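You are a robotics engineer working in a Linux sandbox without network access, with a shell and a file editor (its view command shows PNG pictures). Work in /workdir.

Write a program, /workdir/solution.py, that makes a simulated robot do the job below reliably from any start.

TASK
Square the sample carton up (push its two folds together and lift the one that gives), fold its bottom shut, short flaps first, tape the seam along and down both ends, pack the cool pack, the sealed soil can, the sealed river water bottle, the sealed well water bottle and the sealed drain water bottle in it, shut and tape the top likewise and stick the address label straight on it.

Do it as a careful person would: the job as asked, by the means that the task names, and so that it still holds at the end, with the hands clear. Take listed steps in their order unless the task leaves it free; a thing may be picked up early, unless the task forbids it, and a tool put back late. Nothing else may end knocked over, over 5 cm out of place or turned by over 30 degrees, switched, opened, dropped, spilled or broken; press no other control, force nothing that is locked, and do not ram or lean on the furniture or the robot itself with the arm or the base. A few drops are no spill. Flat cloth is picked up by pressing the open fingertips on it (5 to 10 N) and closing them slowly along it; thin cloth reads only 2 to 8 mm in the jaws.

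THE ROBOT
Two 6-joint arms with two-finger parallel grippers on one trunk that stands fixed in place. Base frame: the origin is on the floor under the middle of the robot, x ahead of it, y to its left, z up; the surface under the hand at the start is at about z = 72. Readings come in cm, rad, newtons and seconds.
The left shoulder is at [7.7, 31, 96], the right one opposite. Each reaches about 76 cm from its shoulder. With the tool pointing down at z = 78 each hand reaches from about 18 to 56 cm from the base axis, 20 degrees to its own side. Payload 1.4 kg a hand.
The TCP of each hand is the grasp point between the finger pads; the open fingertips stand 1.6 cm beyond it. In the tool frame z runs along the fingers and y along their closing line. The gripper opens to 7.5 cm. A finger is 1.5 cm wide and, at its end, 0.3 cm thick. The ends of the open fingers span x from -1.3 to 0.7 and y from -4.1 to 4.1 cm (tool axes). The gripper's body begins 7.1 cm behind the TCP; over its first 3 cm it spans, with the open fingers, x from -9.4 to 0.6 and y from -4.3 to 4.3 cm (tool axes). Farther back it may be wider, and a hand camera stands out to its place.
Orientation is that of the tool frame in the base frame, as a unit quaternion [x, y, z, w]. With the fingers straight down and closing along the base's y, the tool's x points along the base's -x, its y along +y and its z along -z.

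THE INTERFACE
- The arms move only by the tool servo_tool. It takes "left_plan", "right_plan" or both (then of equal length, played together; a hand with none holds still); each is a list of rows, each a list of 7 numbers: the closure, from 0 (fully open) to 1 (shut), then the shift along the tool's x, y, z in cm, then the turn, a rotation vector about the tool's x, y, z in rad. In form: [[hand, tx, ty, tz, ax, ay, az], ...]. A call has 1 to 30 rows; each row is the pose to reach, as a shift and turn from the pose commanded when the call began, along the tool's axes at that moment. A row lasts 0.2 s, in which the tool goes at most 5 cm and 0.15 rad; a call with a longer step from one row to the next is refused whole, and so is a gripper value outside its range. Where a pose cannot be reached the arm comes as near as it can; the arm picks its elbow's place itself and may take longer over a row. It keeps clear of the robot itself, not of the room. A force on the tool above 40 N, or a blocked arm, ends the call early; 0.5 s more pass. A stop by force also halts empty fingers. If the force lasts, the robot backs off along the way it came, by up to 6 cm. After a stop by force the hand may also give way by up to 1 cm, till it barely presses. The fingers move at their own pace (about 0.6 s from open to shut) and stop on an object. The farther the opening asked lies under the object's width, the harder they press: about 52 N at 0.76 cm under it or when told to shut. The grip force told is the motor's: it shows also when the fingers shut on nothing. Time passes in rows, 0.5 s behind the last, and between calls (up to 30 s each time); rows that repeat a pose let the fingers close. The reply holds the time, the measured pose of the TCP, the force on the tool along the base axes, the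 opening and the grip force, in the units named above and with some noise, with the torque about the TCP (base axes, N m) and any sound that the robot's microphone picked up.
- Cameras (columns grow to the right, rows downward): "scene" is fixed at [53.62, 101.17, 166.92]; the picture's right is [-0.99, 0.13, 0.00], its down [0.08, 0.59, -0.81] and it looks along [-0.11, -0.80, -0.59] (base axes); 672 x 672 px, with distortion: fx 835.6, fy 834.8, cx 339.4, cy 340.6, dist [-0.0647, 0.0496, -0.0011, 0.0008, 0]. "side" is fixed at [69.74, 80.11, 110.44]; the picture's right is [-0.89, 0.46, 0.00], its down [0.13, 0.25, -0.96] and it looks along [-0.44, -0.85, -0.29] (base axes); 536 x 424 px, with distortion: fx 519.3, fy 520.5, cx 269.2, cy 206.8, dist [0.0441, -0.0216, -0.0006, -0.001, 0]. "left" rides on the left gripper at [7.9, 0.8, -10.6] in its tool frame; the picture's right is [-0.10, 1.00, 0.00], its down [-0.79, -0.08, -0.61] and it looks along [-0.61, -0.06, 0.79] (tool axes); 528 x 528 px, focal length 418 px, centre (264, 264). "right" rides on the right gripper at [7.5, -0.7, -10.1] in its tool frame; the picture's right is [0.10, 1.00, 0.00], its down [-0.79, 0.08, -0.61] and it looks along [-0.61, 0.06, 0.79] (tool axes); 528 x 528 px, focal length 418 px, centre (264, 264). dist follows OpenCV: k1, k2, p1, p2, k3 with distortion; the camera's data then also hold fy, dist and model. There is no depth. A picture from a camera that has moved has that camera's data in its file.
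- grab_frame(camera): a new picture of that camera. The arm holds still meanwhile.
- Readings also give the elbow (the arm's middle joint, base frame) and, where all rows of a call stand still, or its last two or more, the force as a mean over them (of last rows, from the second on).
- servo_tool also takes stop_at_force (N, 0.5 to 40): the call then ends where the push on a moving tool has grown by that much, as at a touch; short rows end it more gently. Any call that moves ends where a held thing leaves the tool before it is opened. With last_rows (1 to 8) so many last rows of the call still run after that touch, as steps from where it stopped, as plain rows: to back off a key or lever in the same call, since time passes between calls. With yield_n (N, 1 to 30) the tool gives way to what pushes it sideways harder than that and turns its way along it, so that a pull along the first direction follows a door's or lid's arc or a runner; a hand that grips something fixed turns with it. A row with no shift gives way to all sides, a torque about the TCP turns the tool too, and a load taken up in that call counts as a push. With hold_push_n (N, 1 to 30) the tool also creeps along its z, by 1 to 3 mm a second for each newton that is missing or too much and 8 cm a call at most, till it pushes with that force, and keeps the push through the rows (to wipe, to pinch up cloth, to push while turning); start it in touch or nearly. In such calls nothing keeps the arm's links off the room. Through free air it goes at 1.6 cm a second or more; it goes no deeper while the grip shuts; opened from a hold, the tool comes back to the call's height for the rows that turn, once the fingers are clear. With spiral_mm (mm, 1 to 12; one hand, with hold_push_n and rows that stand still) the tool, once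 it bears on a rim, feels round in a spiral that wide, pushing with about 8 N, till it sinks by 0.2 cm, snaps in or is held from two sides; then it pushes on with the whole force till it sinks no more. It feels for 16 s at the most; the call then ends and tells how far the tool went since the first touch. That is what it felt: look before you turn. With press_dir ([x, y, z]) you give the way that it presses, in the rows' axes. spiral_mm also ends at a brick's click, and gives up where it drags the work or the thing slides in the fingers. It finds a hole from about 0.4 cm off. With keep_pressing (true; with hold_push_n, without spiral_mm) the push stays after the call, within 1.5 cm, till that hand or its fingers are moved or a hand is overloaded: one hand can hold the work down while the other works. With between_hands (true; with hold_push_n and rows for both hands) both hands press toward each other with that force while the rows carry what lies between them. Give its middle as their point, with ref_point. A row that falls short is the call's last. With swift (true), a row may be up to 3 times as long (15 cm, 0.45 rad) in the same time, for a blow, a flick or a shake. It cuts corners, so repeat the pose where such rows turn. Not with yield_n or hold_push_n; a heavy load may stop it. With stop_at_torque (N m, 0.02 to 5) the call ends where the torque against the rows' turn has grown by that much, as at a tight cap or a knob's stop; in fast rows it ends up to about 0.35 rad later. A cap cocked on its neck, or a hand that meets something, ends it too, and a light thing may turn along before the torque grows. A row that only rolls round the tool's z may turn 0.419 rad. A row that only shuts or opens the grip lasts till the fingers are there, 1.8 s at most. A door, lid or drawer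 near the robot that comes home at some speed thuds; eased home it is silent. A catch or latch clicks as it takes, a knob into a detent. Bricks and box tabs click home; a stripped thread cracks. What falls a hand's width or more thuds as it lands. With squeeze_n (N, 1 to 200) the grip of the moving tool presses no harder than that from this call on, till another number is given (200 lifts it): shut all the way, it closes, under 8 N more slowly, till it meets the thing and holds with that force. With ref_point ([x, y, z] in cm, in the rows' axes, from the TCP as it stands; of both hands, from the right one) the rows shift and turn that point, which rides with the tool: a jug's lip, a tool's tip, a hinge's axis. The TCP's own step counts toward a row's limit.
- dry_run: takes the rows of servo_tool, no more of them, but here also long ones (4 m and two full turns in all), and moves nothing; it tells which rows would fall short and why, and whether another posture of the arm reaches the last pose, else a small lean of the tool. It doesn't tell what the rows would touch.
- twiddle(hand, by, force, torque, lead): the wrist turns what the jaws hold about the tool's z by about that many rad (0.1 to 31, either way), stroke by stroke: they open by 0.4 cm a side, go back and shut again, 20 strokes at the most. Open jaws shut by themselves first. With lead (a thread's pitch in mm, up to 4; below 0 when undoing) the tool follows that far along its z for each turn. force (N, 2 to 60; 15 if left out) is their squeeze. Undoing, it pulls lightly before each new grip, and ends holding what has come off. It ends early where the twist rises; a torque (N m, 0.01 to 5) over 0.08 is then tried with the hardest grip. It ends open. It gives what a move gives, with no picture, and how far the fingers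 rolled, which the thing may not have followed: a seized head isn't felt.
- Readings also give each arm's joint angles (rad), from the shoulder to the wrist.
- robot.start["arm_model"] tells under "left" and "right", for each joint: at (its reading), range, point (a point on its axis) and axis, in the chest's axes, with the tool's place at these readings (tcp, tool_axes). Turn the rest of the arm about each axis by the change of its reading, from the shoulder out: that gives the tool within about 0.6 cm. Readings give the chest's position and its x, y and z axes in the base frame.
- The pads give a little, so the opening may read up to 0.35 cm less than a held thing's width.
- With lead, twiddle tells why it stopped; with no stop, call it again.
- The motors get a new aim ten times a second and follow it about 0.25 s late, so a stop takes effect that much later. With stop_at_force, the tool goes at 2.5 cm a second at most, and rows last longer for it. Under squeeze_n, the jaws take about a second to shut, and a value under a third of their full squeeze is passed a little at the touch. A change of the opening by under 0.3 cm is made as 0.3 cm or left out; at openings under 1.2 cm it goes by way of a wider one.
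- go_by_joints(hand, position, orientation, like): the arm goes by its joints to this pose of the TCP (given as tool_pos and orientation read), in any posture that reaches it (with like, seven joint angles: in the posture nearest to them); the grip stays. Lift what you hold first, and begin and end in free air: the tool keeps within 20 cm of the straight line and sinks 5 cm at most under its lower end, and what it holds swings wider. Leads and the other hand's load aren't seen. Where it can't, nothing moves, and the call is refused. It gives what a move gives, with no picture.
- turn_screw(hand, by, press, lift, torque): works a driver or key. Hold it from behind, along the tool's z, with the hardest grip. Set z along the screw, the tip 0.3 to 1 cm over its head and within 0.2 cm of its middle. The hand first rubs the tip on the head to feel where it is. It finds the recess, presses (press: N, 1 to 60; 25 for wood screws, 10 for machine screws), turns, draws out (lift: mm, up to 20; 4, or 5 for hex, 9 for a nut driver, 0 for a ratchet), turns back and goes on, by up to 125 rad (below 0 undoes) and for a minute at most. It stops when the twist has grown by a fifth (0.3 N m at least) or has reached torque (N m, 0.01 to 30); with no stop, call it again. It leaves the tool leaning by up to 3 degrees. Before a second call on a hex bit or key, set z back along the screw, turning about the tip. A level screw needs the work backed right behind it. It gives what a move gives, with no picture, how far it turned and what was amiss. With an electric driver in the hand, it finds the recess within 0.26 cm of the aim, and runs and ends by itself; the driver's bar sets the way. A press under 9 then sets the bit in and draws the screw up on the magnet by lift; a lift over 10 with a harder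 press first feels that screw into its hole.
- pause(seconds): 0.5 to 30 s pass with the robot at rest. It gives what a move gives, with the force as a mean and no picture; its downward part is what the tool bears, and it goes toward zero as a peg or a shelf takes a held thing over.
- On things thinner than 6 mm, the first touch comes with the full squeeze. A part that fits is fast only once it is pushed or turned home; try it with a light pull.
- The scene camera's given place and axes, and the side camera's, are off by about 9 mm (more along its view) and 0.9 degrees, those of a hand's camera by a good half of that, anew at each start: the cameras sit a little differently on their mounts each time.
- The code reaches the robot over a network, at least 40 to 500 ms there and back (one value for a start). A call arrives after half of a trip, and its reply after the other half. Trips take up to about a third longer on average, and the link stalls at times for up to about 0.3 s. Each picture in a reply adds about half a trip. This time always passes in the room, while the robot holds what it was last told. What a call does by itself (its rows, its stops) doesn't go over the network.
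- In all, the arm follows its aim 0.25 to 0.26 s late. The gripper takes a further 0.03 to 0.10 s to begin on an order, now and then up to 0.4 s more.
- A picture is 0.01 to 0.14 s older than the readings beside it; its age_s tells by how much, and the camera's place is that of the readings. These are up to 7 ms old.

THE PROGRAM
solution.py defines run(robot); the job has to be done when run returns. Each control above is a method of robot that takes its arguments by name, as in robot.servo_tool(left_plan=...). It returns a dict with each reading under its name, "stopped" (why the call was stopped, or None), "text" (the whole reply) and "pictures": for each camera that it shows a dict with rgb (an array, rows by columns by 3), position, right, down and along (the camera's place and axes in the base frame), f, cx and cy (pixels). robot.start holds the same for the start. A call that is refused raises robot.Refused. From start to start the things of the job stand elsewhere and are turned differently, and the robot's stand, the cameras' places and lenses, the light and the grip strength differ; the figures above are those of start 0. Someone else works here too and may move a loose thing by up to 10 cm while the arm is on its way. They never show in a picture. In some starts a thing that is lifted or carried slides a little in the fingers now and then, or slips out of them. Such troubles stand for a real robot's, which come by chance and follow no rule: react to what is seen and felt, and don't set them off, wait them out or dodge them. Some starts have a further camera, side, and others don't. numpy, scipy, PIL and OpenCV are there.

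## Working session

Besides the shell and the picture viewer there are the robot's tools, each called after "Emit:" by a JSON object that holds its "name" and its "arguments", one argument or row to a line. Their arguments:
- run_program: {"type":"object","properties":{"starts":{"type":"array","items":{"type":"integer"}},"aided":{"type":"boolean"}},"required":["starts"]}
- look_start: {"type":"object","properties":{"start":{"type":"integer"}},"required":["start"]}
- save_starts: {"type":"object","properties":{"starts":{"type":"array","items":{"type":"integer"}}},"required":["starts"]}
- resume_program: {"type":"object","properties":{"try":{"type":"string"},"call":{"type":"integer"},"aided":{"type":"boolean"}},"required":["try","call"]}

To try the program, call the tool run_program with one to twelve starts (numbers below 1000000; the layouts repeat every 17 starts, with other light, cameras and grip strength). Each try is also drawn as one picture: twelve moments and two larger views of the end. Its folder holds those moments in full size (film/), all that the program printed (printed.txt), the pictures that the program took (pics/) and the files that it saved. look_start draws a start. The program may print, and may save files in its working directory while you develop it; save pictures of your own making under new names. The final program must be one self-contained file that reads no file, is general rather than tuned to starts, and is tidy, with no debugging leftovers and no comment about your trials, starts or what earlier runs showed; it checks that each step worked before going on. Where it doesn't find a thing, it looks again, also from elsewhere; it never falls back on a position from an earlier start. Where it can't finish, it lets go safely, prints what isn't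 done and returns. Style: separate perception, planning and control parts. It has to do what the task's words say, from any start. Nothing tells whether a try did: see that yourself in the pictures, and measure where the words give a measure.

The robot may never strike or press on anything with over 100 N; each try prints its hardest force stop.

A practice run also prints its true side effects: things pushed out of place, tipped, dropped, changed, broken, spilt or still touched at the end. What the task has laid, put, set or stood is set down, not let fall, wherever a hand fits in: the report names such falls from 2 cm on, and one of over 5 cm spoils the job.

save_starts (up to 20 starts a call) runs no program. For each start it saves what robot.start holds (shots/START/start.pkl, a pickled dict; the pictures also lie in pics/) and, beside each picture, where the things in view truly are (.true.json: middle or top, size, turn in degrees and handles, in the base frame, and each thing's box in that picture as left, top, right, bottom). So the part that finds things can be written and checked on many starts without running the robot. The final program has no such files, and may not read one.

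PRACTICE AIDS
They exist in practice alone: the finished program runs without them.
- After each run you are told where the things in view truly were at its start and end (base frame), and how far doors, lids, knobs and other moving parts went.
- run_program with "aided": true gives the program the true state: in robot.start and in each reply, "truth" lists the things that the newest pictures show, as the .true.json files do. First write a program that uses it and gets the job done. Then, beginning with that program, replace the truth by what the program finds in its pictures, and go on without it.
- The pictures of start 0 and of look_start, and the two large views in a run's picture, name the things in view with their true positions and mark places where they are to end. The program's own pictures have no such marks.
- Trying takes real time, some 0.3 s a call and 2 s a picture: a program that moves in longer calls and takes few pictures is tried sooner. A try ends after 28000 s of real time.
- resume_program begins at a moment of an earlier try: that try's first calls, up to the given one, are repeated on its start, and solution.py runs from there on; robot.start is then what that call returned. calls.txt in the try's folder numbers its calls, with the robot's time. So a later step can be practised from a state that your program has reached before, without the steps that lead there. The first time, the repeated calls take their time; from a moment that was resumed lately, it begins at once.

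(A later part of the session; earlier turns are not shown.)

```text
truly, at the end (base frame, cm): sample carton middle [40.5, -7.4, 72.2], turned -156.0 degrees; cool pack middle [60.3, 7.0, 73.2], turned -50.0 degrees; sample carton inside top [38.7, -3.3, 80.3], turned -156.0 degrees; sealed soil can middle [57.4, 33.5, 73.6], turned 19.0 degrees; sealed river water bottle middle [62.1, 23.1, 75.8], turned -84.0 degrees; sealed well water bottle middle [43.4, 17.2, 75.8], turned 102.0 degrees; sealed drain water bottle middle [66.7, 16.2, 75.8], turned -12.0 degrees; address label middle [69.5, 0.9, 79.5], turned -128.0 degrees; carton leaflet middle [38.9, -49.1, 85.3], turned -136.0 degrees
truly, parts that move: sample carton back bottom flap turns from 90 (shut) to 0 (open) degrees: 0 at the start, 0 to 0 on the way, 0 at the end; sample carton back wall turns from 90 (shut) to 0 (open) degrees: 178 at the start, 178 to 178 on the way, 178 at the end; sample carton right bottom flap turns from 90 (shut) to 0 (open) degrees: -0 at the start, -0 to -0 on the way, -0 at the end; sample carton front bottom flap turns from 90 (shut) to 0 (open) degrees: 0 at the start, 0 to 0 on the way, 0 at the end; sample carton back top flap turns from 90 (shut) to 0 (open) degrees: 0 at the start, 0 to 0 on the way, 0 at the end; sample carton left bottom flap turns from 90 (shut) to 0 (open) degrees: 0 at the start, 0 to 0 on the way, 0 at the end; sample carton left wall turns from 90 (shut) to 0 (open) degrees: 2 at the start, 2 to 2 on the way, 2 at the end; sample carton front top flap turns from 90 (shut) to 0 (open) degrees: 0 at the start, 0 to 0 on the way, 0 at the end

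start 66: the program ran to its end; ended at 1054 s after 390 calls; force stops 0; side effects: none; picture: runs/136_start66/film.png
truly, at the start (base frame, cm): sample carton middle [38.5, -16.1, 72.2], turned -67.0 degrees; cool pack middle [34.3, 7.4, 73.2], turned 65.0 degrees; sample carton inside top [34.4, -17.8, 80.3], turned -67.0 degrees; sealed soil can middle [42.1, 24.2, 73.6], turned -70.0 degrees; sealed river water bottle middle [46.1, 14.8, 75.8], turned -150.0 degrees; sealed well water bottle middle [63.7, -3.8, 75.8], turned 99.0 degrees; sealed drain water bottle middle [34.1, 22.6, 75.8], turned 4.0 degrees; address label middle [58.9, 14.7, 79.5], turned -91.0 degrees; sample carton left bottom flap middle [29.1, -16.3, 72.8], turned to 0.0 degrees (shut 90.0, open 0.0); sample carton left wall middle [37.1, -12.8, 72.8], turned to 2.0 degrees (shut 90.0, open 0.0); sample carton front bottom flap middle [30.1, -19.7, 72.2], turned to 0.0 degrees (shut 90.0, open 0.0); label feeder middle [61.5, 14.6, 75.7], turned -91.0 degrees; sample carton left top flap middle [45.2, -9.4, 72.8], turned to 0.0 degrees (shut 90.0, open 0.0); sample carton front top flap middle [46.9, -12.4, 72.2], turned to 0.0 degrees (shut 90.0, open 0.0); sample carton back bottom flap middle [36.5, -34.4, 73.1], turned to 0.0 degrees (shut 90.0, open 0.0); sample carton back wall middle [44.9, -30.7, 73.1], turned to 178.0 degrees (shut 90.0, open 0.0)
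truly, at the end (base frame, cm): sample carton middle [61.1, -17.8, 88.5], turned -93.0 degrees; cool pack middle [34.3, 10.1, 73.2], turned 39.0 degrees; sample carton inside top [65.6, -18.1, 80.4], turned -93.0 degrees; sealed soil can middle [42.1, 24.2, 73.6], turned -70.0 degrees; sealed river water bottle middle [46.1, 14.8, 75.8], turned -150.0 degrees; sealed well water bottle middle [63.7, -3.8, 75.8], turned 99.0 degrees; sealed drain water bottle middle [34.1, 22.6, 75.8], turned 4.0 degrees; address label middle [58.9, 14.7, 79.5], turned -91.0 degrees; red tape gun middle [47.9, -57.5, 74.9], turned 24.0 degrees; sample carton right top flap middle [51.9, -29.2, 80.4], turned to 1.4 degrees (shut 90.0, open 0.0); sample carton front top flap middle [52.0, -17.4, 88.6], turned to -0.5 degrees (shut 90.0, open 0.0)
truly, parts that move: sample carton left bottom flap turns from 90 (shut) to 0 (open) degrees: 0 at the start, -0.6 to 141.6 on the way, 89.8 at the end; sample carton left wall turns from 90 (shut) to 0 (open) degrees: 2 at the start, 2 to 113.2 on the way, 88.5 at the end; sample carton front bottom flap turns from 90 (shut) to 0 (open) degrees: 0 at the start, -3.7 to 90.3 on the way, 90.1 at the end; sample carton left top flap turns from 90 (shut) to 0 (open) degrees: 0 at the start, -1.1 to 8.5 on the way, 1.3 at the end; sample carton front top flap turns from 90 (shut) to 0 (open) degrees: 0 at the start, -0.7 to 2.2 on the way, -0.5 at the end; sample carton back bottom flap turns from 90 (shut) to 0 (open) degrees: 0 at the start, -6 to 90.3 on the way, 90.1 at the end; sample carton back wall turns from 90 (shut) to 0 (open) degrees: 178 at the start, 66.8 to 178 on the way, 91.5 at the end; sample carton right bottom flap turns from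 90 (shut) to 0 (open) degrees: -0 at the start, -1.6 to 115.2 on the way, 89.8 at the end

start 53: the program ran to its end; ended at 919 s after 295 calls; force stops 0; side effects: none; picture: runs/136_start53/film.png
truly, at the start (base frame, cm): sample carton middle [33.2, -16.5, 72.2], turned -104.0 degrees; cool pack middle [47.6, 2.4, 73.2], turned 16.0 degrees; sample carton inside top [28.9, -15.4, 80.3], turned -104.0 degrees; sealed soil can middle [67.9, 14.2, 73.6], turned -102.0 degrees; sealed river water bottle middle [54.5, -6.1, 75.8], turned -73.0 degrees; sealed well water bottle middle [54.8, 12.8, 75.8], turned 154.0 degrees; sealed drain water bottle middle [60.1, -13.7, 75.8], turned -106.0 degrees; address label middle [67.8, -4.5, 79.5], turned -141.0 degrees; sample carton back wall middle [29.3, -32.0, 73.1], turned to 178.0 degrees (shut 90.0, open 0.0); sample carton left wall middle [34.1, -13.1, 72.8], turned to 2.0 degrees (shut 90.0, open 0.0); sample carton back top flap middle [38.1, -34.2, 73.1], turned to 0.0 degrees (shut 90.0, open 0.0); sample carton back bottom flap middle [20.4, -29.7, 73.1], turned to 0.0 degrees (shut 90.0, open 0.0); sample carton front top flap middle [42.1, -18.7, 72.2], turned to 0.0 degrees (shut 90.0, open 0.0); sample carton front bottom flap middle [24.4, -14.2, 72.2], turned to 0.0 degrees (shut 90.0, open 0.0); sample carton left top flap middle [42.6, -15.2, 72.8], turned to 0.0 degrees (shut 90.0, open 0.0); sample carton left bottom flap middle [25.6, -10.9, 72.8], turned to 0.0 degrees (shut 90.0, open 0.0)
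truly, at the end (base frame, cm): sample carton middle [33.2, -16.5, 72.2], turned -104.0 degrees; cool pack middle [47.6, 2.4, 73.2], turned 16.0 degrees; sample carton inside top [28.9, -15.4, 80.3], turned -104.0 degrees; sealed soil can middle [67.9, 14.2, 73.6], turned -102.0 degrees; sealed river water bottle middle [54.5, -6.1, 75.8], turned -73.0 degrees; sealed well water bottle middle [54.8, 12.8, 75.8], turned 154.0 degrees; sealed drain water bottle middle [60.1, -13.7, 75.8], turned -106.0 degrees; address label middle [67.8, -4.5, 79.5], turned -141.0 degrees; carton leaflet middle [38.8, -65.1, 85.3], turned -137.0 degrees; sample carton back top flap middle [38.1, -34.2, 73.1], turned to 0.0 degrees (shut 90.0, open 0.0); red tape gun middle [11.7, -50.8, 74.9], turned -35.0 degrees; sample carton back wall middle [29.3, -32.0, 73.1], turned to 178.0 degrees (shut 90.0, open 0.0)
truly, parts that move: sample carton back wall turns from 90 (shut) to 0 (open) degrees: 178 at the start, 178 to 178 on the way, 178 at the end; sample carton left wall turns from 90 (shut) to 0 (open) degrees: 2 at the start, 2 to 2 on the way, 2 at the end; sample carton back top flap turns from 90 (shut) to 0 (open) degrees: 0 at the start, 0 to 0 on the way, 0 at the end; sample carton back bottom flap turns from 90 (shut) to 0 (open) degrees: 0 at the start, 0 to 0 on the way, 0 at the end; sample carton front top flap turns from 90 (shut) to 0 (open) degrees: 0 at the start, 0 to 0 on the way, 0 at the end; sample carton front bottom flap turns from 90 (shut) to 0 (open) degrees: 0 at the start, 0 to 0 on the way, 0 at the end; sample carton left top flap turns from 90 (shut) to 0 (open) degrees: 0 at the start, 0 to 0 on the way, 0 at the end; sample carton left bottom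 flap turns from 90 (shut) to 0 (open) degrees: 0 at the start, 0 to 0 on the way, 0 at the end

start 55: the program ran to its end; ended at 1751 s after 771 calls; force stops 0; side effects: none; picture: runs/136_start55/film.png
truly, at the start (base frame, cm): sample carton middle [32.4, -5.6, 72.2], turned -122.0 degrees; cool pack middle [50.1, 14.2, 73.2], turned -134.0 degrees; sample carton inside top [28.6, -3.3, 80.3], turned -122.0 degrees; sealed soil can middle [57.4, -2.0, 73.6], turned 33.0 degrees; sealed river water bottle middle [61.7, -16.3, 75.8], turned -38.0 degrees; sealed well water bottle middle [52.5, 6.5, 75.8], turned -76.0 degrees; sealed drain water bottle middle [45.9, 20.4, 75.8], turned -93.0 degrees; address label middle [69.2, -2.7, 79.5], turned -128.0 degrees; sample carton back wall middle [23.9, -19.2, 73.1], turned to 178.0 degrees (shut 90.0, open 0.0); sample carton back top flap middle [31.6, -24.0, 73.1], turned to 0.0 degrees (shut 90.0, open 0.0); sample carton left wall middle [34.2, -2.7, 72.8], turned to 2.0 degrees (shut 90.0, open 0.0); sample carton front top flap middle [40.1, -10.5, 72.2], turned to 0.0 degrees (shut 90.0, open 0.0); sample carton left top flap middle [41.6, -7.3, 72.8], turned to 0.0 degrees (shut 90.0, open 0.0); sample carton back bottom flap middle [16.1, -14.3, 73.1], turned to 0.0 degrees (shut 90.0, open 0.0); sample carton front bottom flap middle [24.6, -0.8, 72.2], turned to 0.0 degrees (shut 90.0, open 0.0); sample carton left bottom flap middle [26.8, 2.0, 72.8], turned to 0.0 degrees (shut 90.0, open 0.0)
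truly, at the end (base frame, cm): sample carton middle [51.8, -13.2, 77.2], turned -60.0 degrees; cool pack middle [44.9, -17.3, 73.9], turned 120.0 degrees; sample carton inside top [44.7, -17.2, 72.8], turned -60.0 degrees; sealed soil can middle [44.3, -17.4, 76.7], turned 68.0 degrees; sealed river water bottle middle [39.7, -9.3, 76.5], turned -94.0 degrees; sealed well water bottle middle [48.7, -25.9, 76.5], turned -135.0 degrees; sealed drain water bottle middle [39.4, -20.2, 76.1], turned -52.0 degrees; address label middle [47.1, -15.0, 82.5], turned -150.0 degrees; carton leaflet middle [31.1, -64.2, 85.3], turned -134.0 degrees; sample carton right top flap middle [48.4, -23.9, 81.9], turned to 89.7 degrees (shut 90.0, open 0.0); sample carton back top flap middle [41.1, -19.3, 82.3], turned to 89.6 degrees (shut 90.0, open 0.0)
truly, parts that move: sample carton back wall turns from 90 (shut) to 0 (open) degrees: 178 at the start, 82 to 178 on the way, 90.2 at the end; sample carton back top flap turns from 90 (shut) to 0 (open) degrees: 0 at the start, -0.4 to 90.3 on the way, 89.6 at the end; sample carton left wall turns from 90 (shut) to 0 (open) degrees: 2 at the start, 2 to 98 on the way, 89.8 at the end; sample carton front top flap turns from 90 (shut) to 0 (open) degrees: 0 at the start, -18.1 to 90 on the way, 90 at the end; sample carton left top flap turns from 90 (shut) to 0 (open) degrees: 0 at the start, -1.4 to 108.2 on the way, 89.7 at the end; sample carton back bottom flap turns from 90 (shut) to 0 (open) degrees: 0 at the start, -6 to 90.3 on the way, 90 at the end; sample carton front bottom flap turns from 90 (shut) to 0 (open) degrees: 0 at the start, -6.5 to 90.3 on the way, 90 at the end; sample carton left bottom flap turns from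 90 (shut) to 0 (open) degrees: 0 at the start, 0 to 113.1 on the way, 89.7 at the end

start 58: the program ran to its end; ended at 1386 s after 578 calls; force stops 0; side effects: none; picture: runs/136_start58/film.png
truly, at the start (base frame, cm): sample carton middle [36.3, 14.1, 72.2], turned -70.0 degrees; cool pack middle [31.0, 35.9, 73.2], turned -28.0 degrees; sample carton inside top [32.1, 12.6, 80.3], turned -70.0 degrees; sealed soil can middle [43.6, 46.7, 73.6], turned -84.0 degrees; sealed river water bottle middle [56.0, 19.3, 75.8], turned 133.0 degrees; sealed well water bottle middle [48.2, 33.5, 75.8], turned 167.0 degrees; sealed drain water bottle middle [55.4, 54.7, 75.8], turned 44.0 degrees; address label middle [58.8, 42.0, 79.5], turned -82.0 degrees; sample carton back bottom flap middle [33.1, -4.0, 73.1], turned to 0.0 degrees (shut 90.0, open 0.0); sample carton front bottom flap middle [27.7, 11.0, 72.2], turned to 0.0 degrees (shut 90.0, open 0.0); sample carton right bottom flap middle [34.6, -7.2, 72.5], turned to -0.0 degrees (shut 90.0, open 0.0); sample carton left bottom flap middle [26.9, 14.5, 72.8], turned to 0.0 degrees (shut 90.0, open 0.0); sample carton back wall middle [41.7, -1.0, 73.1], turned to 178.0 degrees (shut 90.0, open 0.0); sample carton right wall middle [42.9, -4.3, 72.5], turned to 2.0 degrees (shut 90.0, open 0.0); sample carton left wall middle [35.2, 17.4, 72.8], turned to 2.0 degrees (shut 90.0, open 0.0); sample carton back top flap middle [50.3, 2.1, 73.1], turned to 0.0 degrees (shut 90.0, open 0.0)
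truly, at the end (base frame, cm): sample carton middle [47.5, -6.0, 77.2], turned -61.0 degrees; cool pack middle [40.1, -9.4, 73.9], turned 120.0 degrees; sample carton inside top [40.4, -10.0, 72.8], turned -61.0 degrees; sealed soil can middle [40.3, -10.6, 76.7], turned -165.0 degrees; sealed river water bottle middle [35.5, -2.3, 76.5], turned -129.0 degrees; sealed well water bottle middle [44.5, -17.8, 76.5], turned 107.0 degrees; sealed drain water bottle middle [35.2, -13.0, 76.1], turned -40.0 degrees; address label middle [58.8, 42.0, 79.5], turned -82.0 degrees; collection vial middle [32.8, -63.5, 77.3], turned -90.0 degrees; collection vial middle [32.8, -67.5, 77.3], turned -90.0 degrees; collection vial middle [32.8, -71.5, 77.3], turned -90.0 degrees; sample carton right top flap middle [46.2, -20.4, 86.0], turned to 0.9 degrees (shut 90.0, open 0.0); collection vial middle [32.8, -75.5, 77.3], turned -90.0 degrees
truly, parts that move: sample carton back bottom flap turns from 90 (shut) to 0 (open) degrees: 0 at the start, -6.5 to 90.3 on the way, 90 at the end; sample carton front bottom flap turns from 90 (shut) to 0 (open) degrees: 0 at the start, -22.9 to 90.3 on the way, 90 at the end; sample carton right bottom flap turns from 90 (shut) to 0 (open) degrees: -0 at the start, -1.3 to 121 on the way, 89.7 at the end; sample carton left bottom flap turns from 90 (shut) to 0 (open) degrees: 0 at the start, 0 to 134.2 on the way, 89.7 at the end; sample carton back wall turns from 90 (shut) to 0 (open) degrees: 178 at the start, 57.2 to 178 on the way, 92.2 at the end; sample carton right wall turns from 90 (shut) to 0 (open) degrees: 2 at the start, 2 to 122.8 on the way, 87.8 at the end; sample carton left wall turns from 90 (shut) to 0 (open) degrees: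 2 at the start, 2 to 122.8 on the way, 87.8 at the end; sample carton back top flap turns from 90 (shut) to 0 (open) degrees: 0 at the start, -0.4 to 1.4 on the way, 0.4 at the end

start 62: the program ran to its end; ended at 1202 s after 542 calls; force stops 0; side effects: none; picture: runs/136_start62/film.png
truly, at the start (base frame, cm): sample carton middle [24.1, -18.0, 72.2], turned -130.0 degrees; cool pack middle [38.6, -0.6, 73.2], turned -144.0 degrees; sample carton inside top [20.6, -15.1, 80.3], turned -130.0 degrees; sealed soil can middle [51.6, 17.7, 73.6], turned 56.0 degrees; sealed river water bottle middle [35.0, 6.8, 75.8], turned -157.0 degrees; sealed well water bottle middle [37.0, 16.1, 75.8], turned -50.0 degrees; sealed drain water bottle middle [48.5, -13.4, 75.8], turned 138.0 degrees; address label middle [55.1, 6.1, 79.5], turned -159.0 degrees; sample carton left wall middle [26.3, -15.3, 72.8], turned to 2.0 degrees (shut 90.0, open 0.0); sample carton left top flap middle [33.0, -20.9, 72.8], turned to 0.0 degrees (shut 90.0, open 0.0); sample carton front top flap middle [31.0, -23.8, 72.2], turned to 0.0 degrees (shut 90.0, open 0.0); sample carton left bottom flap middle [19.6, -9.6, 72.8], turned to 0.0 degrees (shut 90.0, open 0.0); sample carton front bottom flap middle [17.1, -12.1, 72.2], turned to 0.0 degrees (shut 90.0, open 0.0); sample carton back wall middle [13.7, -30.2, 73.1], turned to 178.0 degrees (shut 90.0, open 0.0); sample carton back top flap middle [20.7, -36.1, 73.1], turned to 0.0 degrees (shut 90.0, open 0.0); sample carton back bottom flap middle [6.8, -24.3, 73.1], turned to 0.0 degrees (shut 90.0, open 0.0)
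truly, at the end (base frame, cm): sample carton middle [33.0, -13.8, 85.1], turned -41.0 degrees; cool pack middle [68.2, -20.1, 73.2], turned -139.0 degrees; sample carton inside top [38.4, -7.6, 89.6], turned -41.0 degrees; sealed soil can middle [51.6, 17.7, 73.6], turned 56.0 degrees; sealed river water bottle middle [43.1, 20.4, 75.8], turned -157.0 degrees; sealed well water bottle middle [67.8, -10.6, 75.8], turned -32.0 degrees; sealed drain water bottle middle [56.5, -36.9, 75.8], turned 118.0 degrees; address label middle [55.1, 6.1, 79.5], turned -159.0 degrees; carton leaflet middle [25.0, -64.4, 85.3], turned -136.0 degrees; sample carton front bottom flap middle [35.1, -11.3, 92.7], turned to 53.2 degrees (shut 90.0, open 0.0); sample carton right bottom flap middle [44.5, -12.7, 89.9], turned to 88.9 degrees (shut 90.0, open 0.0)
truly, parts that move: sample carton left wall turns from 90 (shut) to 0 (open) degrees: 2 at the start, 2 to 119.7 on the way, 87.6 at the end; sample carton left top flap turns from 90 (shut) to 0 (open) degrees: 0 at the start, -0.6 to 0 on the way, -0.4 at the end; sample carton front top flap turns from 90 (shut) to 0 (open) degrees: 0 at the start, 0 to 2.9 on the way, 0.8 at the end; sample carton left bottom flap turns from 90 (shut) to 0 (open) degrees: 0 at the start, 0 to 138.6 on the way, 88.9 at the end; sample carton front bottom flap turns from 90 (shut) to 0 (open) degrees: 0 at the start, -13.1 to 90.3 on the way, 53.2 at the end; sample carton back wall turns from 90 (shut) to 0 (open) degrees: 178 at the start, 60.3 to 178 on the way, 92.4 at the end; sample carton back top flap turns from 90 (shut) to 0 (open) degrees: 0 at the start, 0 to 1.3 on the way, 1.1 at the end; sample carton back bottom flap turns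 from 90 (shut) to 0 (open) degrees: 0 at the start, -3.5 to 90.3 on the way, 53.1 at the end

start 64: the program ran to its end; ended at 923 s after 399 calls; force stops 0; side effects: none; picture: runs/136_start64/film.png
truly, at the start (base frame, cm): sample carton middle [31.7, -10.8, 72.2], turned -141.0 degrees; cool pack middle [55.3, 1.4, 73.2], turned 131.0 degrees; sample carton inside top [28.9, -7.3, 80.3], turned -141.0 degrees; sealed soil can middle [67.9, 5.7, 73.6], turned -47.0 degrees; sealed river water bottle middle [56.0, 13.1, 75.8], turned 147.0 degrees; sealed well water bottle middle [43.2, 4.4, 75.8], turned 36.0 degrees; sealed drain water bottle middle [62.4, 9.9, 75.8], turned -55.0 degrees; address label middle [62.9, -14.1, 79.5], turned -115.0 degrees; sample carton left top flap middle [39.9, -15.4, 72.8], turned to 0.0 degrees (shut 90.0, open 0.0); sample carton front top flap middle [37.4, -17.9, 72.2], turned to 0.0 degrees (shut 90.0, open 0.0); sample carton left wall middle [34.5, -8.6, 72.8], turned to 2.0 degrees (shut 90.0, open 0.0); sample carton back top flap middle [25.0, -27.9, 73.1], turned to 0.0 degrees (shut 90.0, open 0.0); sample carton back wall middle [19.2, -20.8, 73.1], turned to 178.0 degrees (shut 90.0, open 0.0); sample carton left bottom flap middle [29.0, -1.8, 72.8], turned to 0.0 degrees (shut 90.0, open 0.0); sample carton front bottom flap middle [26.0, -3.7, 72.2], turned to 0.0 degrees (shut 90.0, open 0.0); sample carton back bottom flap middle [13.5, -13.7, 73.1], turned to 0.0 degrees (shut 90.0, open 0.0)
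truly, at the end (base frame, cm): sample carton middle [34.9, -22.7, 85.1], turned -52.0 degrees; cool pack middle [56.3, 23.8, 73.2], turned 99.0 degrees; sample carton inside top [41.4, -17.7, 89.6], turned -52.0 degrees; sealed soil can middle [67.9, 5.7, 73.6], turned -47.0 degrees; sealed river water bottle middle [55.5, 13.0, 75.8], turned 108.0 degrees; sealed well water bottle middle [63.4, 21.0, 75.8], turned 38.0 degrees; sealed drain water bottle middle [62.4, 9.9, 75.8], turned -55.0 degrees; address label middle [62.9, -14.1, 79.5], turned -115.0 degrees; carton leaflet middle [36.5, -59.3, 85.3], turned -137.0 degrees; sample carton right bottom flap middle [46.4, -23.9, 89.8], turned to 90.0 degrees (shut 90.0, open 0.0); sample carton front bottom flap middle [38.1, -20.2, 90.2], turned to 90.2 degrees (shut 90.0, open 0.0); sample carton right wall middle [48.7, -27.2, 85.1], turned to 87.6 degrees (shut 90.0, open 0.0); sample carton back bottom flap middle [45.0, -15.7, 90.2], turned to 90.3 degrees (shut 90.0, open 0.0)
truly, parts that move: sample carton left top flap turns from 90 (shut) to 0 (open) degrees: 0 at the start, -0.1 to 0 on the way, -0.1 at the end; sample carton front top flap turns from 90 (shut) to 0 (open) degrees: 0 at the start, -0.1 to 2.7 on the way, 0.6 at the end; sample carton left wall turns from 90 (shut) to 0 (open) degrees: 2 at the start, 2 to 115.2 on the way, 87.6 at the end; sample carton back top flap turns from 90 (shut) to 0 (open) degrees: 0 at the start, -0.4 to 1.6 on the way, -0.1 at the end; sample carton back wall turns from 90 (shut) to 0 (open) degrees: 178 at the start, 64.8 to 178 on the way, 92.4 at the end; sample carton left bottom flap turns from 90 (shut) to 0 (open) degrees: 0 at the start, 0 to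 120.2 on the way, 90 at the end; sample carton front bottom flap turns from 90 (shut) to 0 (open) degrees: 0 at the start, -3.8 to 90.3 on the way, 90.2 at the end; sample carton back bottom flap turns from 90 (shut) to 0 (open) degrees: 0 at the start, -6.1 to 90.3 on the way, 90.3 at the end

start 65: the program ran to its end; ended at 1965 s after 876 calls; force stops 0; side effects: none; picture: runs/136_start65/film.png
truly, at the start (base frame, cm): sample carton middle [40.2, -4.4, 72.2], turned -128.0 degrees; cool pack middle [51.7, 11.2, 73.2], turned -14.0 degrees; sample carton inside top [36.7, -1.7, 80.3], turned -128.0 degrees; sealed soil can middle [66.8, 9.0, 73.6], turned 129.0 degrees; sealed river water bottle middle [61.5, 3.1, 75.8], turned -127.0 degrees; sealed well water bottle middle [69.4, 21.5, 75.8], turned 56.0 degrees; sealed drain water bottle middle [60.2, 20.8, 75.8], turned -73.0 degrees; address label middle [67.0, -9.7, 79.5], turned -141.0 degrees; sample carton back wall middle [30.3, -17.0, 73.1], turned to 178.0 degrees (shut 90.0, open 0.0); sample carton back bottom flap middle [23.1, -11.4, 73.1], turned to 0.0 degrees (shut 90.0, open 0.0); sample carton front bottom flap middle [33.0, 1.2, 72.2], turned to 0.0 degrees (shut 90.0, open 0.0); sample carton left wall middle [42.3, -1.7, 72.8], turned to 2.0 degrees (shut 90.0, open 0.0); sample carton left bottom flap middle [35.4, 3.7, 72.8], turned to 0.0 degrees (shut 90.0, open 0.0); sample carton right bottom flap middle [21.3, -14.4, 72.5], turned to -0.0 degrees (shut 90.0, open 0.0); sample carton back top flap middle [37.5, -22.7, 73.1], turned to 0.0 degrees (shut 90.0, open 0.0); sample carton front top flap middle [47.4, -10.1, 72.2], turned to 0.0 degrees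 (shut 90.0, open 0.0)
truly, at the end (base frame, cm): sample carton middle [52.7, -11.5, 77.2], turned -61.0 degrees; cool pack middle [45.7, -14.3, 73.9], turned 121.0 degrees; sample carton inside top [45.6, -15.4, 72.8], turned -61.0 degrees; sealed soil can middle [45.8, -15.2, 76.7], turned -173.0 degrees; sealed river water bottle middle [41.1, -7.4, 76.5], turned 36.0 degrees; sealed well water bottle middle [50.2, -23.7, 76.5], turned -86.0 degrees; sealed drain water bottle middle [40.5, -17.9, 76.1], turned 173.0 degrees; address label middle [48.6, -13.4, 82.5], turned -150.0 degrees; carton leaflet middle [47.1, -56.3, 85.3], turned -133.0 degrees; red tape gun middle [13.8, -47.8, 74.9], turned -26.0 degrees; sample carton right top flap middle [49.3, -22.1, 81.9], turned to 90.0 degrees (shut 90.0, open 0.0); sample carton back top flap middle [42.0, -17.5, 82.3], turned to 89.8 degrees (shut 90.0, open 0.0); sample carton right wall middle [51.2, -25.7, 77.2], turned to 89.7 degrees (shut 90.0, open 0.0)
truly, parts that move: sample carton back wall turns from 90 (shut) to 0 (open) degrees: 178 at the start, 61.8 to 178 on the way, 90.3 at the end; sample carton back bottom flap turns from 90 (shut) to 0 (open) degrees: 0 at the start, -6.6 to 90.3 on the way, 90 at the end; sample carton front bottom flap turns from 90 (shut) to 0 (open) degrees: 0 at the start, -4.3 to 90.3 on the way, 90 at the end; sample carton left wall turns from 90 (shut) to 0 (open) degrees: 2 at the start, 2 to 118.2 on the way, 89.7 at the end; sample carton left bottom flap turns from 90 (shut) to 0 (open) degrees: 0 at the start, 0 to 131.9 on the way, 89.7 at the end; sample carton right bottom flap turns from 90 (shut) to 0 (open) degrees: -0 at the start, -2.4 to 125.4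 on the way, 89.7 at the end; sample carton back top flap turns from 90 (shut) to 0 (open) degrees: 0 at the start, 0 to 90.3 on the way, 89.8 at the end; sample carton front top flap turns from 90 (shut) to 0 (open) degrees: 0 at the start, -0.8 to 90.3 on the way, 90.3 at the end

start 67: the program ran to its end; ended at 1990 s after 781 calls; force stops 0; side effects: none; picture: runs/136_start67/film.png
truly, at the start (base frame, cm): sample carton middle [32.5, -26.8, 72.2], turned -164.0 degrees; cool pack middle [40.4, -4.4, 73.2], turned -159.0 degrees; sample carton inside top [31.3, -22.5, 80.3], turned -164.0 degrees; sealed soil can middle [58.6, 8.6, 73.6], turned -2.0 degrees; sealed river water bottle middle [53.4, -2.9, 75.8], turned -11.0 degrees; sealed well water bottle middle [48.3, 11.4, 75.8], turned 51.0 degrees; sealed drain water bottle middle [65.2, 0.4, 75.8], turned 105.0 degrees; address label middle [58.2, -15.3, 79.5], turned -120.0 degrees; sample carton left wall middle [35.9, -25.8, 72.8], turned to 2.0 degrees (shut 90.0, open 0.0); sample carton left bottom flap middle [33.6, -17.4, 72.8], turned to 0.0 degrees (shut 90.0, open 0.0); sample carton front bottom flap middle [30.1, -18.0, 72.2], turned to 0.0 degrees (shut 90.0, open 0.0); sample carton left top flap middle [38.3, -34.3, 72.8], turned to 0.0 degrees (shut 90.0, open 0.0); sample carton front top flap middle [35.0, -35.6, 72.2], turned to 0.0 degrees (shut 90.0, open 0.0); sample carton back wall middle [17.1, -31.1, 73.1], turned to 178.0 degrees (shut 90.0, open 0.0); sample carton back bottom flap middle [14.7, -22.3, 73.1], turned to 0.0 degrees (shut 90.0, open 0.0); sample carton back top flap middle [19.6, -39.9, 73.1], turned to 0.0 degrees (shut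 90.0, open 0.0)
truly, at the end (base frame, cm): sample carton middle [46.6, -14.8, 77.2], turned -55.0 degrees; cool pack middle [40.6, -19.8, 73.9], turned -55.0 degrees; sample carton inside top [39.9, -19.5, 72.8], turned -55.0 degrees; sealed soil can middle [40.1, -19.4, 76.7], turned 120.0 degrees; sealed river water bottle middle [34.6, -12.3, 76.5], turned 97.0 degrees; sealed well water bottle middle [44.8, -27.4, 76.5], turned -12.0 degrees; sealed drain water bottle middle [36.2, -22.3, 76.1], turned -60.0 degrees; address label middle [42.2, -17.2, 82.5], turned -144.0 degrees; carton leaflet middle [31.6, -71.2, 85.3], turned -135.0 degrees; sample carton back top flap middle [36.6, -21.9, 82.3], turned to 89.8 degrees (shut 90.0, open 0.0); sample carton right wall middle [46.6, -29.1, 77.2], turned to 89.8 degrees (shut 90.0, open 0.0); sample carton back wall middle [33.2, -24.2, 77.2], turned to 90.2 degrees (shut 90.0, open 0.0)
truly, parts that move: sample carton left wall turns from 90 (shut) to 0 (open) degrees: 2 at the start, 2 to 112.2 on the way, 89.8 at the end; sample carton left bottom flap turns from 90 (shut) to 0 (open) degrees: 0 at the start, 0 to 145.6 on the way, 89.7 at the end; sample carton front bottom flap turns from 90 (shut) to 0 (open) degrees: 0 at the start, -3.7 to 90.3 on the way, 90 at the end; sample carton left top flap turns from 90 (shut) to 0 (open) degrees: 0 at the start, -2.7 to 108.9 on the way, 90 at the end; sample carton front top flap turns from 90 (shut) to 0 (open) degrees: 0 at the start, -32.1 to 90.3 on the way, 90.2 at the end; sample carton back wall turns from 90 (shut) to 0 (open) degrees: 178 at the start, 67.8 to 178 on the way, 90.2 at the end; sample carton back bottom flap turns from 90 (shut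) to 0 (open) degrees: 0 at the start, -3.6 to 90.3 on the way, 90 at the end; sample carton back top flap turns from 90 (shut) to 0 (open) degrees: 0 at the start, -0.6 to 90.3 on the way, 89.8 at the end
```

```bash
cd /workdir; dev/summ 136 130
```

```text
--- 136_start53: 0@279 end@295 
Setback while trying to find everything on the table: no table in sight
Setback while trying to find everything on the table: the leaflet is not to be seen
Setback while trying to find everything on the table: no table in sight
Setback while trying to find everything on the table: the leaflet is not to be seen
== checkpoint 279 0 find everything on the table FAILED cpu=66 t=876
Not done: find everything on the table; make room; square the carton up; stand it up; fold the short bottom flaps; fold the long b
--- 136_start55: 1@44 2@72 3@121 4@148 5@198 6@229 7@319 8@350 9@545 10@580 11@610 12@700 13@715 14@745 15@762 end@771 
Trying again: stopped in row 6 (right hand): the held thing left the tool; the commanded pose is now the measured one
Trying again: stopped in row 7 (left hand): the held thing left the tool; the commanded pose is now the measured one
The carton is packed, taped and labelled.
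--- 136_start57: 1@43 2@76 3@114 4@127 5@177 6@207 7@296 8@342 9@553 10@590 11@624 12@706 13@720 14@752 15@769 end@778 
Setback while trying to turn the box over: the carton is not where it was
The carton is packed, taped and labelled.
--- 136_start58: 1@46 2@62 3@100 4@112 5@162 6@192 7@293 8@323 9@486 9@550 end@578 
Trying again: the cool pack is not in the fingers
Setback while trying to fold the short top flaps: a pose is out of reach
Setback while trying to fold the short top flaps: a pose is out of reach
Setback while trying to fold the short top flaps: a pose is out of reach
Setback while trying to fold the short top flaps: a pose is out of reach
== checkpoint 550 9 fold the short top flaps FAILED cpu=3 t=1326
Not done: fold the short top flaps; fold the long top flaps; tape the top; take the label; stick the label on; put the tape gun ba
--- 136_start61: 0@201 end@209 
Setback while trying to find everything on the table: the tape gun is not to be seen
Setback while trying to find everything on the table: the tape gun is not to be seen
Setback while trying to find everything on the table: the tape gun is not to be seen
Setback while trying to find everything on the table: the tape gun is not to be seen
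== checkpoint 201 0 find everything on the table FAILED cpu=86 t=636
Not done: find everything on the table; make room; square the carton up; stand it up; fold the short bottom flaps; fold the long b
--- 136_start62: 1@44 2@149 3@187 4@207 5@257 6@288 6@519 end@542 
Trying again: the well water bottle is not where it was
Trying again: the well water bottle is not where it was
Setback while trying to stand it up: a way is out of reach
Setback while trying to tape the bottom: the tape does not take
Setback while trying to tape the bottom: the tape does not take
Setback while trying to tape the bottom: the tape does not take
MOVED tape gun [ 1.6 -0.5 -0.3] 
Setback while trying to tape the bottom: the tape does not take
== checkpoint 519 6 tape the bottom FAILED cpu=12 t=1147
Not done: tape the bottom; turn the box over; pack the samples; fold the short top flaps; fold the long top flaps; tape the top; t
--- 136_start63: 0@212 end@220 
Setback while trying to find everything on the table: the tape gun is not to be seen
Setback while trying to find everything on the table: the tape gun is not to be seen
Setback while trying to find everything on the table: the tape gun is not to be seen
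Setback while trying to find everything on the table: the tape gun is not to be seen
== checkpoint 212 0 find everything on the table FAILED cpu=87 t=571
Not done: find everything on the table; make room; square the carton up; stand it up; fold the short bottom flaps; fold the long b
--- 136_start64: 1@44 2@118 3@157 4@171 5@221 6@251 7@341 7@373 end@399 
MOVED river water bottle [ 2.4 -5.7  0. ] False
Setback while trying to turn the box over: no room for the hand
Setback while trying to turn the box over: no room for the hand
Setback while trying to turn the box over: no room for the hand
Setback while trying to turn the box over: no room for the hand
== checkpoint 373 7 turn the box over FAILED cpu=3 t=875
Not done: turn the box over; pack the samples; fold the short top flaps; fold the long top flaps; tape the top; take the label; st
--- 136_start65: 1@44 2@93 3@145 4@157 5@206 6@236 7@391 8@420 9@618 10@653 11@682 12@804 13@818 14@849 15@867 end@876 
Setback while trying to tape the bottom: the tape does not take
Trying again: stopped in row 6 (left hand): the held thing left the tool; the commanded pose is now the measured one
Setback while trying to tape the top: the hand cannot bear down
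The carton is packed, taped and labelled.
--- 136_start66: 1@44 2@76 3@115 4@128 5@180 6@209 7@298 7@378 end@390 
Setback while trying to turn the box over: the carton is not between the hands
Setback while trying to turn the box over: the carton is not between the hands
Setback while trying to turn the box over: the carton is not between the hands
Setback while trying to turn the box over: the carton is not between the hands
== checkpoint 378 7 turn the box over FAILED cpu=5 t=1026
Not done: turn the box over; pack the samples; fold the short top flaps; fold the long top flaps; tape the top; take the label; st
--- 136_start67: 1@46 2@112 3@152 4@168 5@218 6@247 7@340 8@370 9@521 10@559 11@591 12@712 13@726 14@755 15@771 end@781 
Setback while trying to tape the top: the hand cannot bear down
The carton is packed, taped and labelled.
--- 136_start69: 1@43 2@118 3@155 4@168 5@218 6@248 7@339 8@370 9@523 10@556 11@586 12@678 13@691 14@721 15@739 end@748 
MOVED drain water bottle [  0.3  -5.8 100. ] False
The carton is packed, taped and labelled.
```

```bash
cd /workdir; dev/show map_table Survey OVERVIEWS overview table_colour log_colours Picture locate_table find_table 2>/dev/null | head -230
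```

```text
# d_perception.py
def log_colours(rgb):
    """Per pixel: log of red over green, of blue over green, and of green."""
    logs = np.log(cv2.GaussianBlur(rgb.astype(np.float32), (0, 0), 0.8) + 4)
    return np.stack([logs[..., 0] - logs[..., 1], logs[..., 2] - logs[..., 1], logs[..., 1]], -1)
# d_perception.py
def table_colour(colours):
    """The colour of the green table top in this picture, or None if little of it shows."""
    red, blue, light = np.moveaxis(colours, -1, 0)
    green = (np.abs(red + blue + 0.38) < 0.22) & (np.abs(red - blue) < 0.4) & (light > 4.3)
    return np.median(colours[green], 0) if green.sum() > 8000 else None
# d_perception.py
class Picture:
    """The classes of a picture's pixels, with the camera that took it."""
    def __init__(self, name, data, colours, posture):
        self.name, self.classes = name, classify(colours)
        self.lit = colours[..., 2] > -0.22      # as bright as card that faces upward
        self.posture = posture                  # of a hand: joint readings, wrench and drag
        self.pos, self.rot = camera_pose(data)
        self.focal = np.array([data['f'], data.get('fy', data['f'])], float)
        self.centre = np.array([data['cx'], data['cy']], float)
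        self.distortion = np.array(data.get('dist', np.zeros(5)), float)
    def depth(self, points):
        return (points - self.pos) @ self.rot[:, 2]
    def project(self, points):
        seen = (points - self.pos) @ self.rot
        xy = np.clip(seen[..., :2] / np.maximum(seen[..., 2:], 0.1), -3, 3)
        if self.distortion.any():
            k1, k2, p1, p2, k3 = self.distortion
            square = np.minimum((xy ** 2).sum(-1, keepdims=True), 1.2)
            xy = xy * (1 + square * (k1 + square * (k2 + square * k3)) + 2 * xy @ [[p2], [p1]]) + square * [p2, p1]
        return xy * self.focal + self.centre
    def sample(self, pixels, layer=None):
        layer = self.classes if layer is None else layer
        rows, columns = layer.shape
        x, y = np.moveaxis(np.rint(pixels).astype(int), -1, 0)
        inside = (x >= 0) & (x < columns) & (y >= 0) & (y < rows)
        return np.where(inside, layer[np.clip(y, 0, rows - 1), np.clip(x, 0, columns - 1)], HIDDEN)
    def classes_at(self, points):
        return np.where(self.depth(points) > 3, self.sample(self.project(points)), HIDDEN)
    def hide(self, centres, radii, only=SEEN):
        """Mark as hidden the pixels of some classes that these spheres cover."""
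        cover = np.zeros(self.classes.shape, np.uint8)
        for pixel, depth, radius in zip(self.project(centres), self.depth(centres), radii):
            if depth > radius + 0.5:
                cv2.circle(cover, tuple(int(x) for x in pixel), int(self.focal[0] * radius / depth), 1, -1)
        self.classes[(cover > 0) & among(self.classes, only)] = HIDDEN
# d_perception.py
class Survey:
    """What a set of pictures shows on level planes over a square of the table."""
    CELL = 0.4
    def __init__(self, pictures, middle, reach):
        self.pictures, self.planes = pictures, {}
        self.corner, self.size = np.asarray(middle[:2]) - reach, int(2 * reach / self.CELL) + 1
        self.points = self.CELL * np.stack(np.indices((self.size, self.size)), -1) + self.corner
    def votes(self, height, wanted):
        """From -1 to 1 for each cell: whether the pictures that see it show these classes there."""
        if height not in self.planes:
            points = np.dstack([self.points, np.full(self.points.shape[:2], TABLE_Z + height)])
            self.planes[height] = np.array([picture.classes_at(points) for picture in self.pictures], np.uint8)
        classes = self.planes[height]
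        seen = (classes != HIDDEN).sum(0)
        return ((2 * among(classes, wanted).sum(0) - seen) / np.maximum(seen, 1)).astype(np.float32)
    def search(self, thing, yaws=None, allowed=None):
        """The place where the thing's pattern fits best, and how well, up to 1."""
        if yaws is None:
            yaws = np.arange(0, thing.period, 6) if thing.period else [0]
        pad = int(34 / self.CELL)
        maps = [np.pad(self.votes(points[0, 2], wanted), pad) for points, wanted in thing.pattern]
        best = None, -1.0
        for yaw in yaws:
            score = np.zeros((self.size, self.size), np.float32)
            for (points, _), votes in zip(thing.pattern, maps):
                shifts = pad + np.rint(points @ spin(2, math.radians(yaw)).T / self.CELL).astype(int)
                score += sum(votes[i:i + self.size, j:j + self.size] for i, j, _ in shifts) / len(points)
            score = cv2.blur(score, (3, 3)) / len(maps)
            if allowed is not None:
                score[~allowed] = -1
            cell = np.unravel_index(score.argmax(), score.shape)
            if score[cell] > best[1]:
                best = Place(*self.points[cell], yaw), float(score[cell])
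        return best
# d_perception.py
def find_table(survey):
    """The rectangle of the table top, with u pointing away from the robot."""
    green = cv2.morphologyEx((survey.votes(0.0, {TABLE}) > 0.3).astype(np.uint8), cv2.MORPH_OPEN, np.ones((5, 5)))
    _, labels = cv2.connectedComponents(green)
    areas = np.bincount(labels[norm(survey.points) < 80]) * survey.CELL ** 2
    top = survey.points[np.isin(labels, 1 + np.flatnonzero(areas[1:] > 60))]
    if not len(top):
        raise Setback('no table in sight')
    centre, sizes, angle = cv2.minAreaRect(top.astype(np.float32))
    return Table(Place(*centre, wrap(angle + (90 if sizes[0] > sizes[1] else 0), 180)), np.sort(sizes) / 2)
# j_worker.py
    def overview(self, hand, eye, spot):
        """The easiest posture that puts a hand's camera at `eye`, looking at a spot on the table."""
        arm, (offset, tilt) = self.arms[hand], self.eyes.mount(hand)
        line = np.array([*spot, TABLE_Z]) - eye
        rot = aim(bearing(line), np.degrees(np.arcsin(-unit(line)[2])), np.arange(0, 360, 10)) @ spin(0, -0.1) @ tilt.T
        pos = eye - rot @ offset
        q = arm.solve(pos, rot)[0]
        return q[(np.minimum(ease(arm, pos, rot, FULL_GAP, []), 4) - 0.3 * np.abs(q[:, 5])).argmax()]
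# j_worker.py
    def map_table(self, pictures):
        """Find the table and all things on it. Returns those that don't show clearly."""
        world, survey = self.world, Survey(pictures, (35, -5), 90)
        world.table = find_table(survey)
        facing = world.table.place.yaw - 90
        cells = np.dstack([survey.points, np.full(survey.points.shape[:2], TABLE_Z)])
        allowed = world.table.inset(cells) > 0
        turns = {world.leaflet: facing + np.arange(-12, 13, 4), world.carton: facing + np.arange(-90, 90, 5)}
        doubtful = []
        for thing in [world.leaflet, world.carton, world.feeder, world.gun, *world.bottles, *world.items[:2]]:
            place, score = survey.search(thing, turns.get(thing), allowed)
            thing.place, quality = measure(thing, place, pictures)
            self.scores[thing.name] = score, quality
            doubtful += [thing] * (not is_clear(score, quality))
            for solid in thing.solids():
                allowed &= solid.distance(cells) > 0
        return doubtful
```

```bash
cd /workdir; head -c 1200 runs/136_start53/log.txt; echo; grep "^{" runs/136_start61/log.txt | head -2;  grep "^{" runs/136_start63/log.txt | head -2; python3 - <<'EOF'
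import cv2,glob,numpy as np
rows=[]
for r in ('136_start53','136_start61','136_start63'):
    fs=sorted(f for f in glob.glob(f'/workdir/runs/{r}/pics/*.png') if '/000_' not in f)[:7]
    print([f.split('/')[-1] for f in fs])
    rows.append(np.hstack([cv2.resize(cv2.imread(f),(280,280)) for f in fs]))
cv2.imwrite('/workdir/tmp/z.png',np.vstack(rows))
EOF
```

```text
#1 survey:2434 L 38,42,110 e0.0,-0.1,0.1 a0 g7.5 
#3 survey:2434 R 18,-58,103 e-0.0,0.1,-0.1 a0 g7.5 
#5 survey:2434 L 46,23,110 e-0.2,-0.1,0.1 a0 g7.5 
#7 survey:2434 R 40,-38,110 e0.1,0.2,0.2 a1 g7.5 
#9 survey:2434 L 36,10,110 e0.0,-0.1,-0.0 a0 g7.5 
#11 survey:2434 R 33,-18,107 e0.0,-0.1,-0.1 a0 g7.5 
#14 park:2373 R 38,-45,110 e-0.1,-0.0,-0.1 a0 g7.5 
#15 park:2373 R 37,-51,111 e-0.0,0.0,-0.1 a0 g7.5 
#16 survey:2451 L 33,2,98 e0.0,0.0,-0.1 a0 g7.5 
#18 survey:2451 L 29,-10,87 e0.1,0.1,0.2 a0 g7.5 
#20 survey:2451 L 41,-13,89 e0.0,-0.1,-0.1 a0 g7.5 
#22 survey:2451 L 54,-0,93 e-0.0,0.1,-0.4 a1 g7.5 
#24 survey:2451 L 21,0,95 e0.0,-0.0,-0.0 a0 g7.5 
#26 survey:2451 L 25,4,88 e-0.7,0.1,-0.0 a6 g7.5 
#27 survey:2451 L 27,4,88 e0.1,0.1,0.0 a0 g7.5 
#29 park:2373 L 37,51,111 e0.1,0.2,0.1 a0 g7.5 
#30 survey:2451 R 49,-17,100 e-0.1,0.1,-0.1 a0 g7.5 
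#31 survey:2451 R 49,-13,99 e-0.2,0.0,0.0 a0 g7.5 
#33 survey:2451 R 1,-45,91 e0.1,0.1,0.1 a1 g7.5 
#35 survey:2451 R 55,-30,81 e-0.0,0.3,0.3 a0 g7.5 
#37 survey:2451 R 8,-45,93 e1.3,-0.8,-0.0 a4 g7.5 
#38 survey:2451 R 6,-43,93 e0.1,0.0,0.1 a0 g7.5 
#40 survey:2451 R 8,-47,92 e0.1,0.3,-0.3 a1 g7.5 
#42 survey:2451 R 24,-16,85 e-0.3,0.0,
{'leafl': [0.81, 0.61], 'carto': [0.86, 0.77], 'addre': [0.84, 0.91], 'tape ': [0.34, 0.46], 'river': [0.95, 1.04], 'well ': [0.98, 1.0], 'drain': [0.93, 1.04], 'cool ': [0.79, 0.91], 'soil ': [0.79, 0.83]} 0.6708847522152921
{'leafl': [0.82, 0.68], 'carto': [0.87, 0.96], 'addre': [0.71, 0.89], 'tape ': [0.24, 0.01], 'river': [0.95, 0.96], 'well ': [0.98, 0.95], 'drain': [0.95, 1.03], 'cool ': [0.77, 0.99], 'soil ': [0.76, 0.75]} 0.7581344939046764
['003_left.png', '006_right.png', '008_left.png', '011_right.png', '013_left.png', '016_right.png', '017_scene.png']
['003_left.png', '006_right.png', '008_left.png', '011_right.png', '013_left.png', '016_right.png', '017_scene.png']
['003_left.png', '006_right.png', '008_left.png', '011_right.png', '013_left.png', '015_right.png', '016_scene.png']
```

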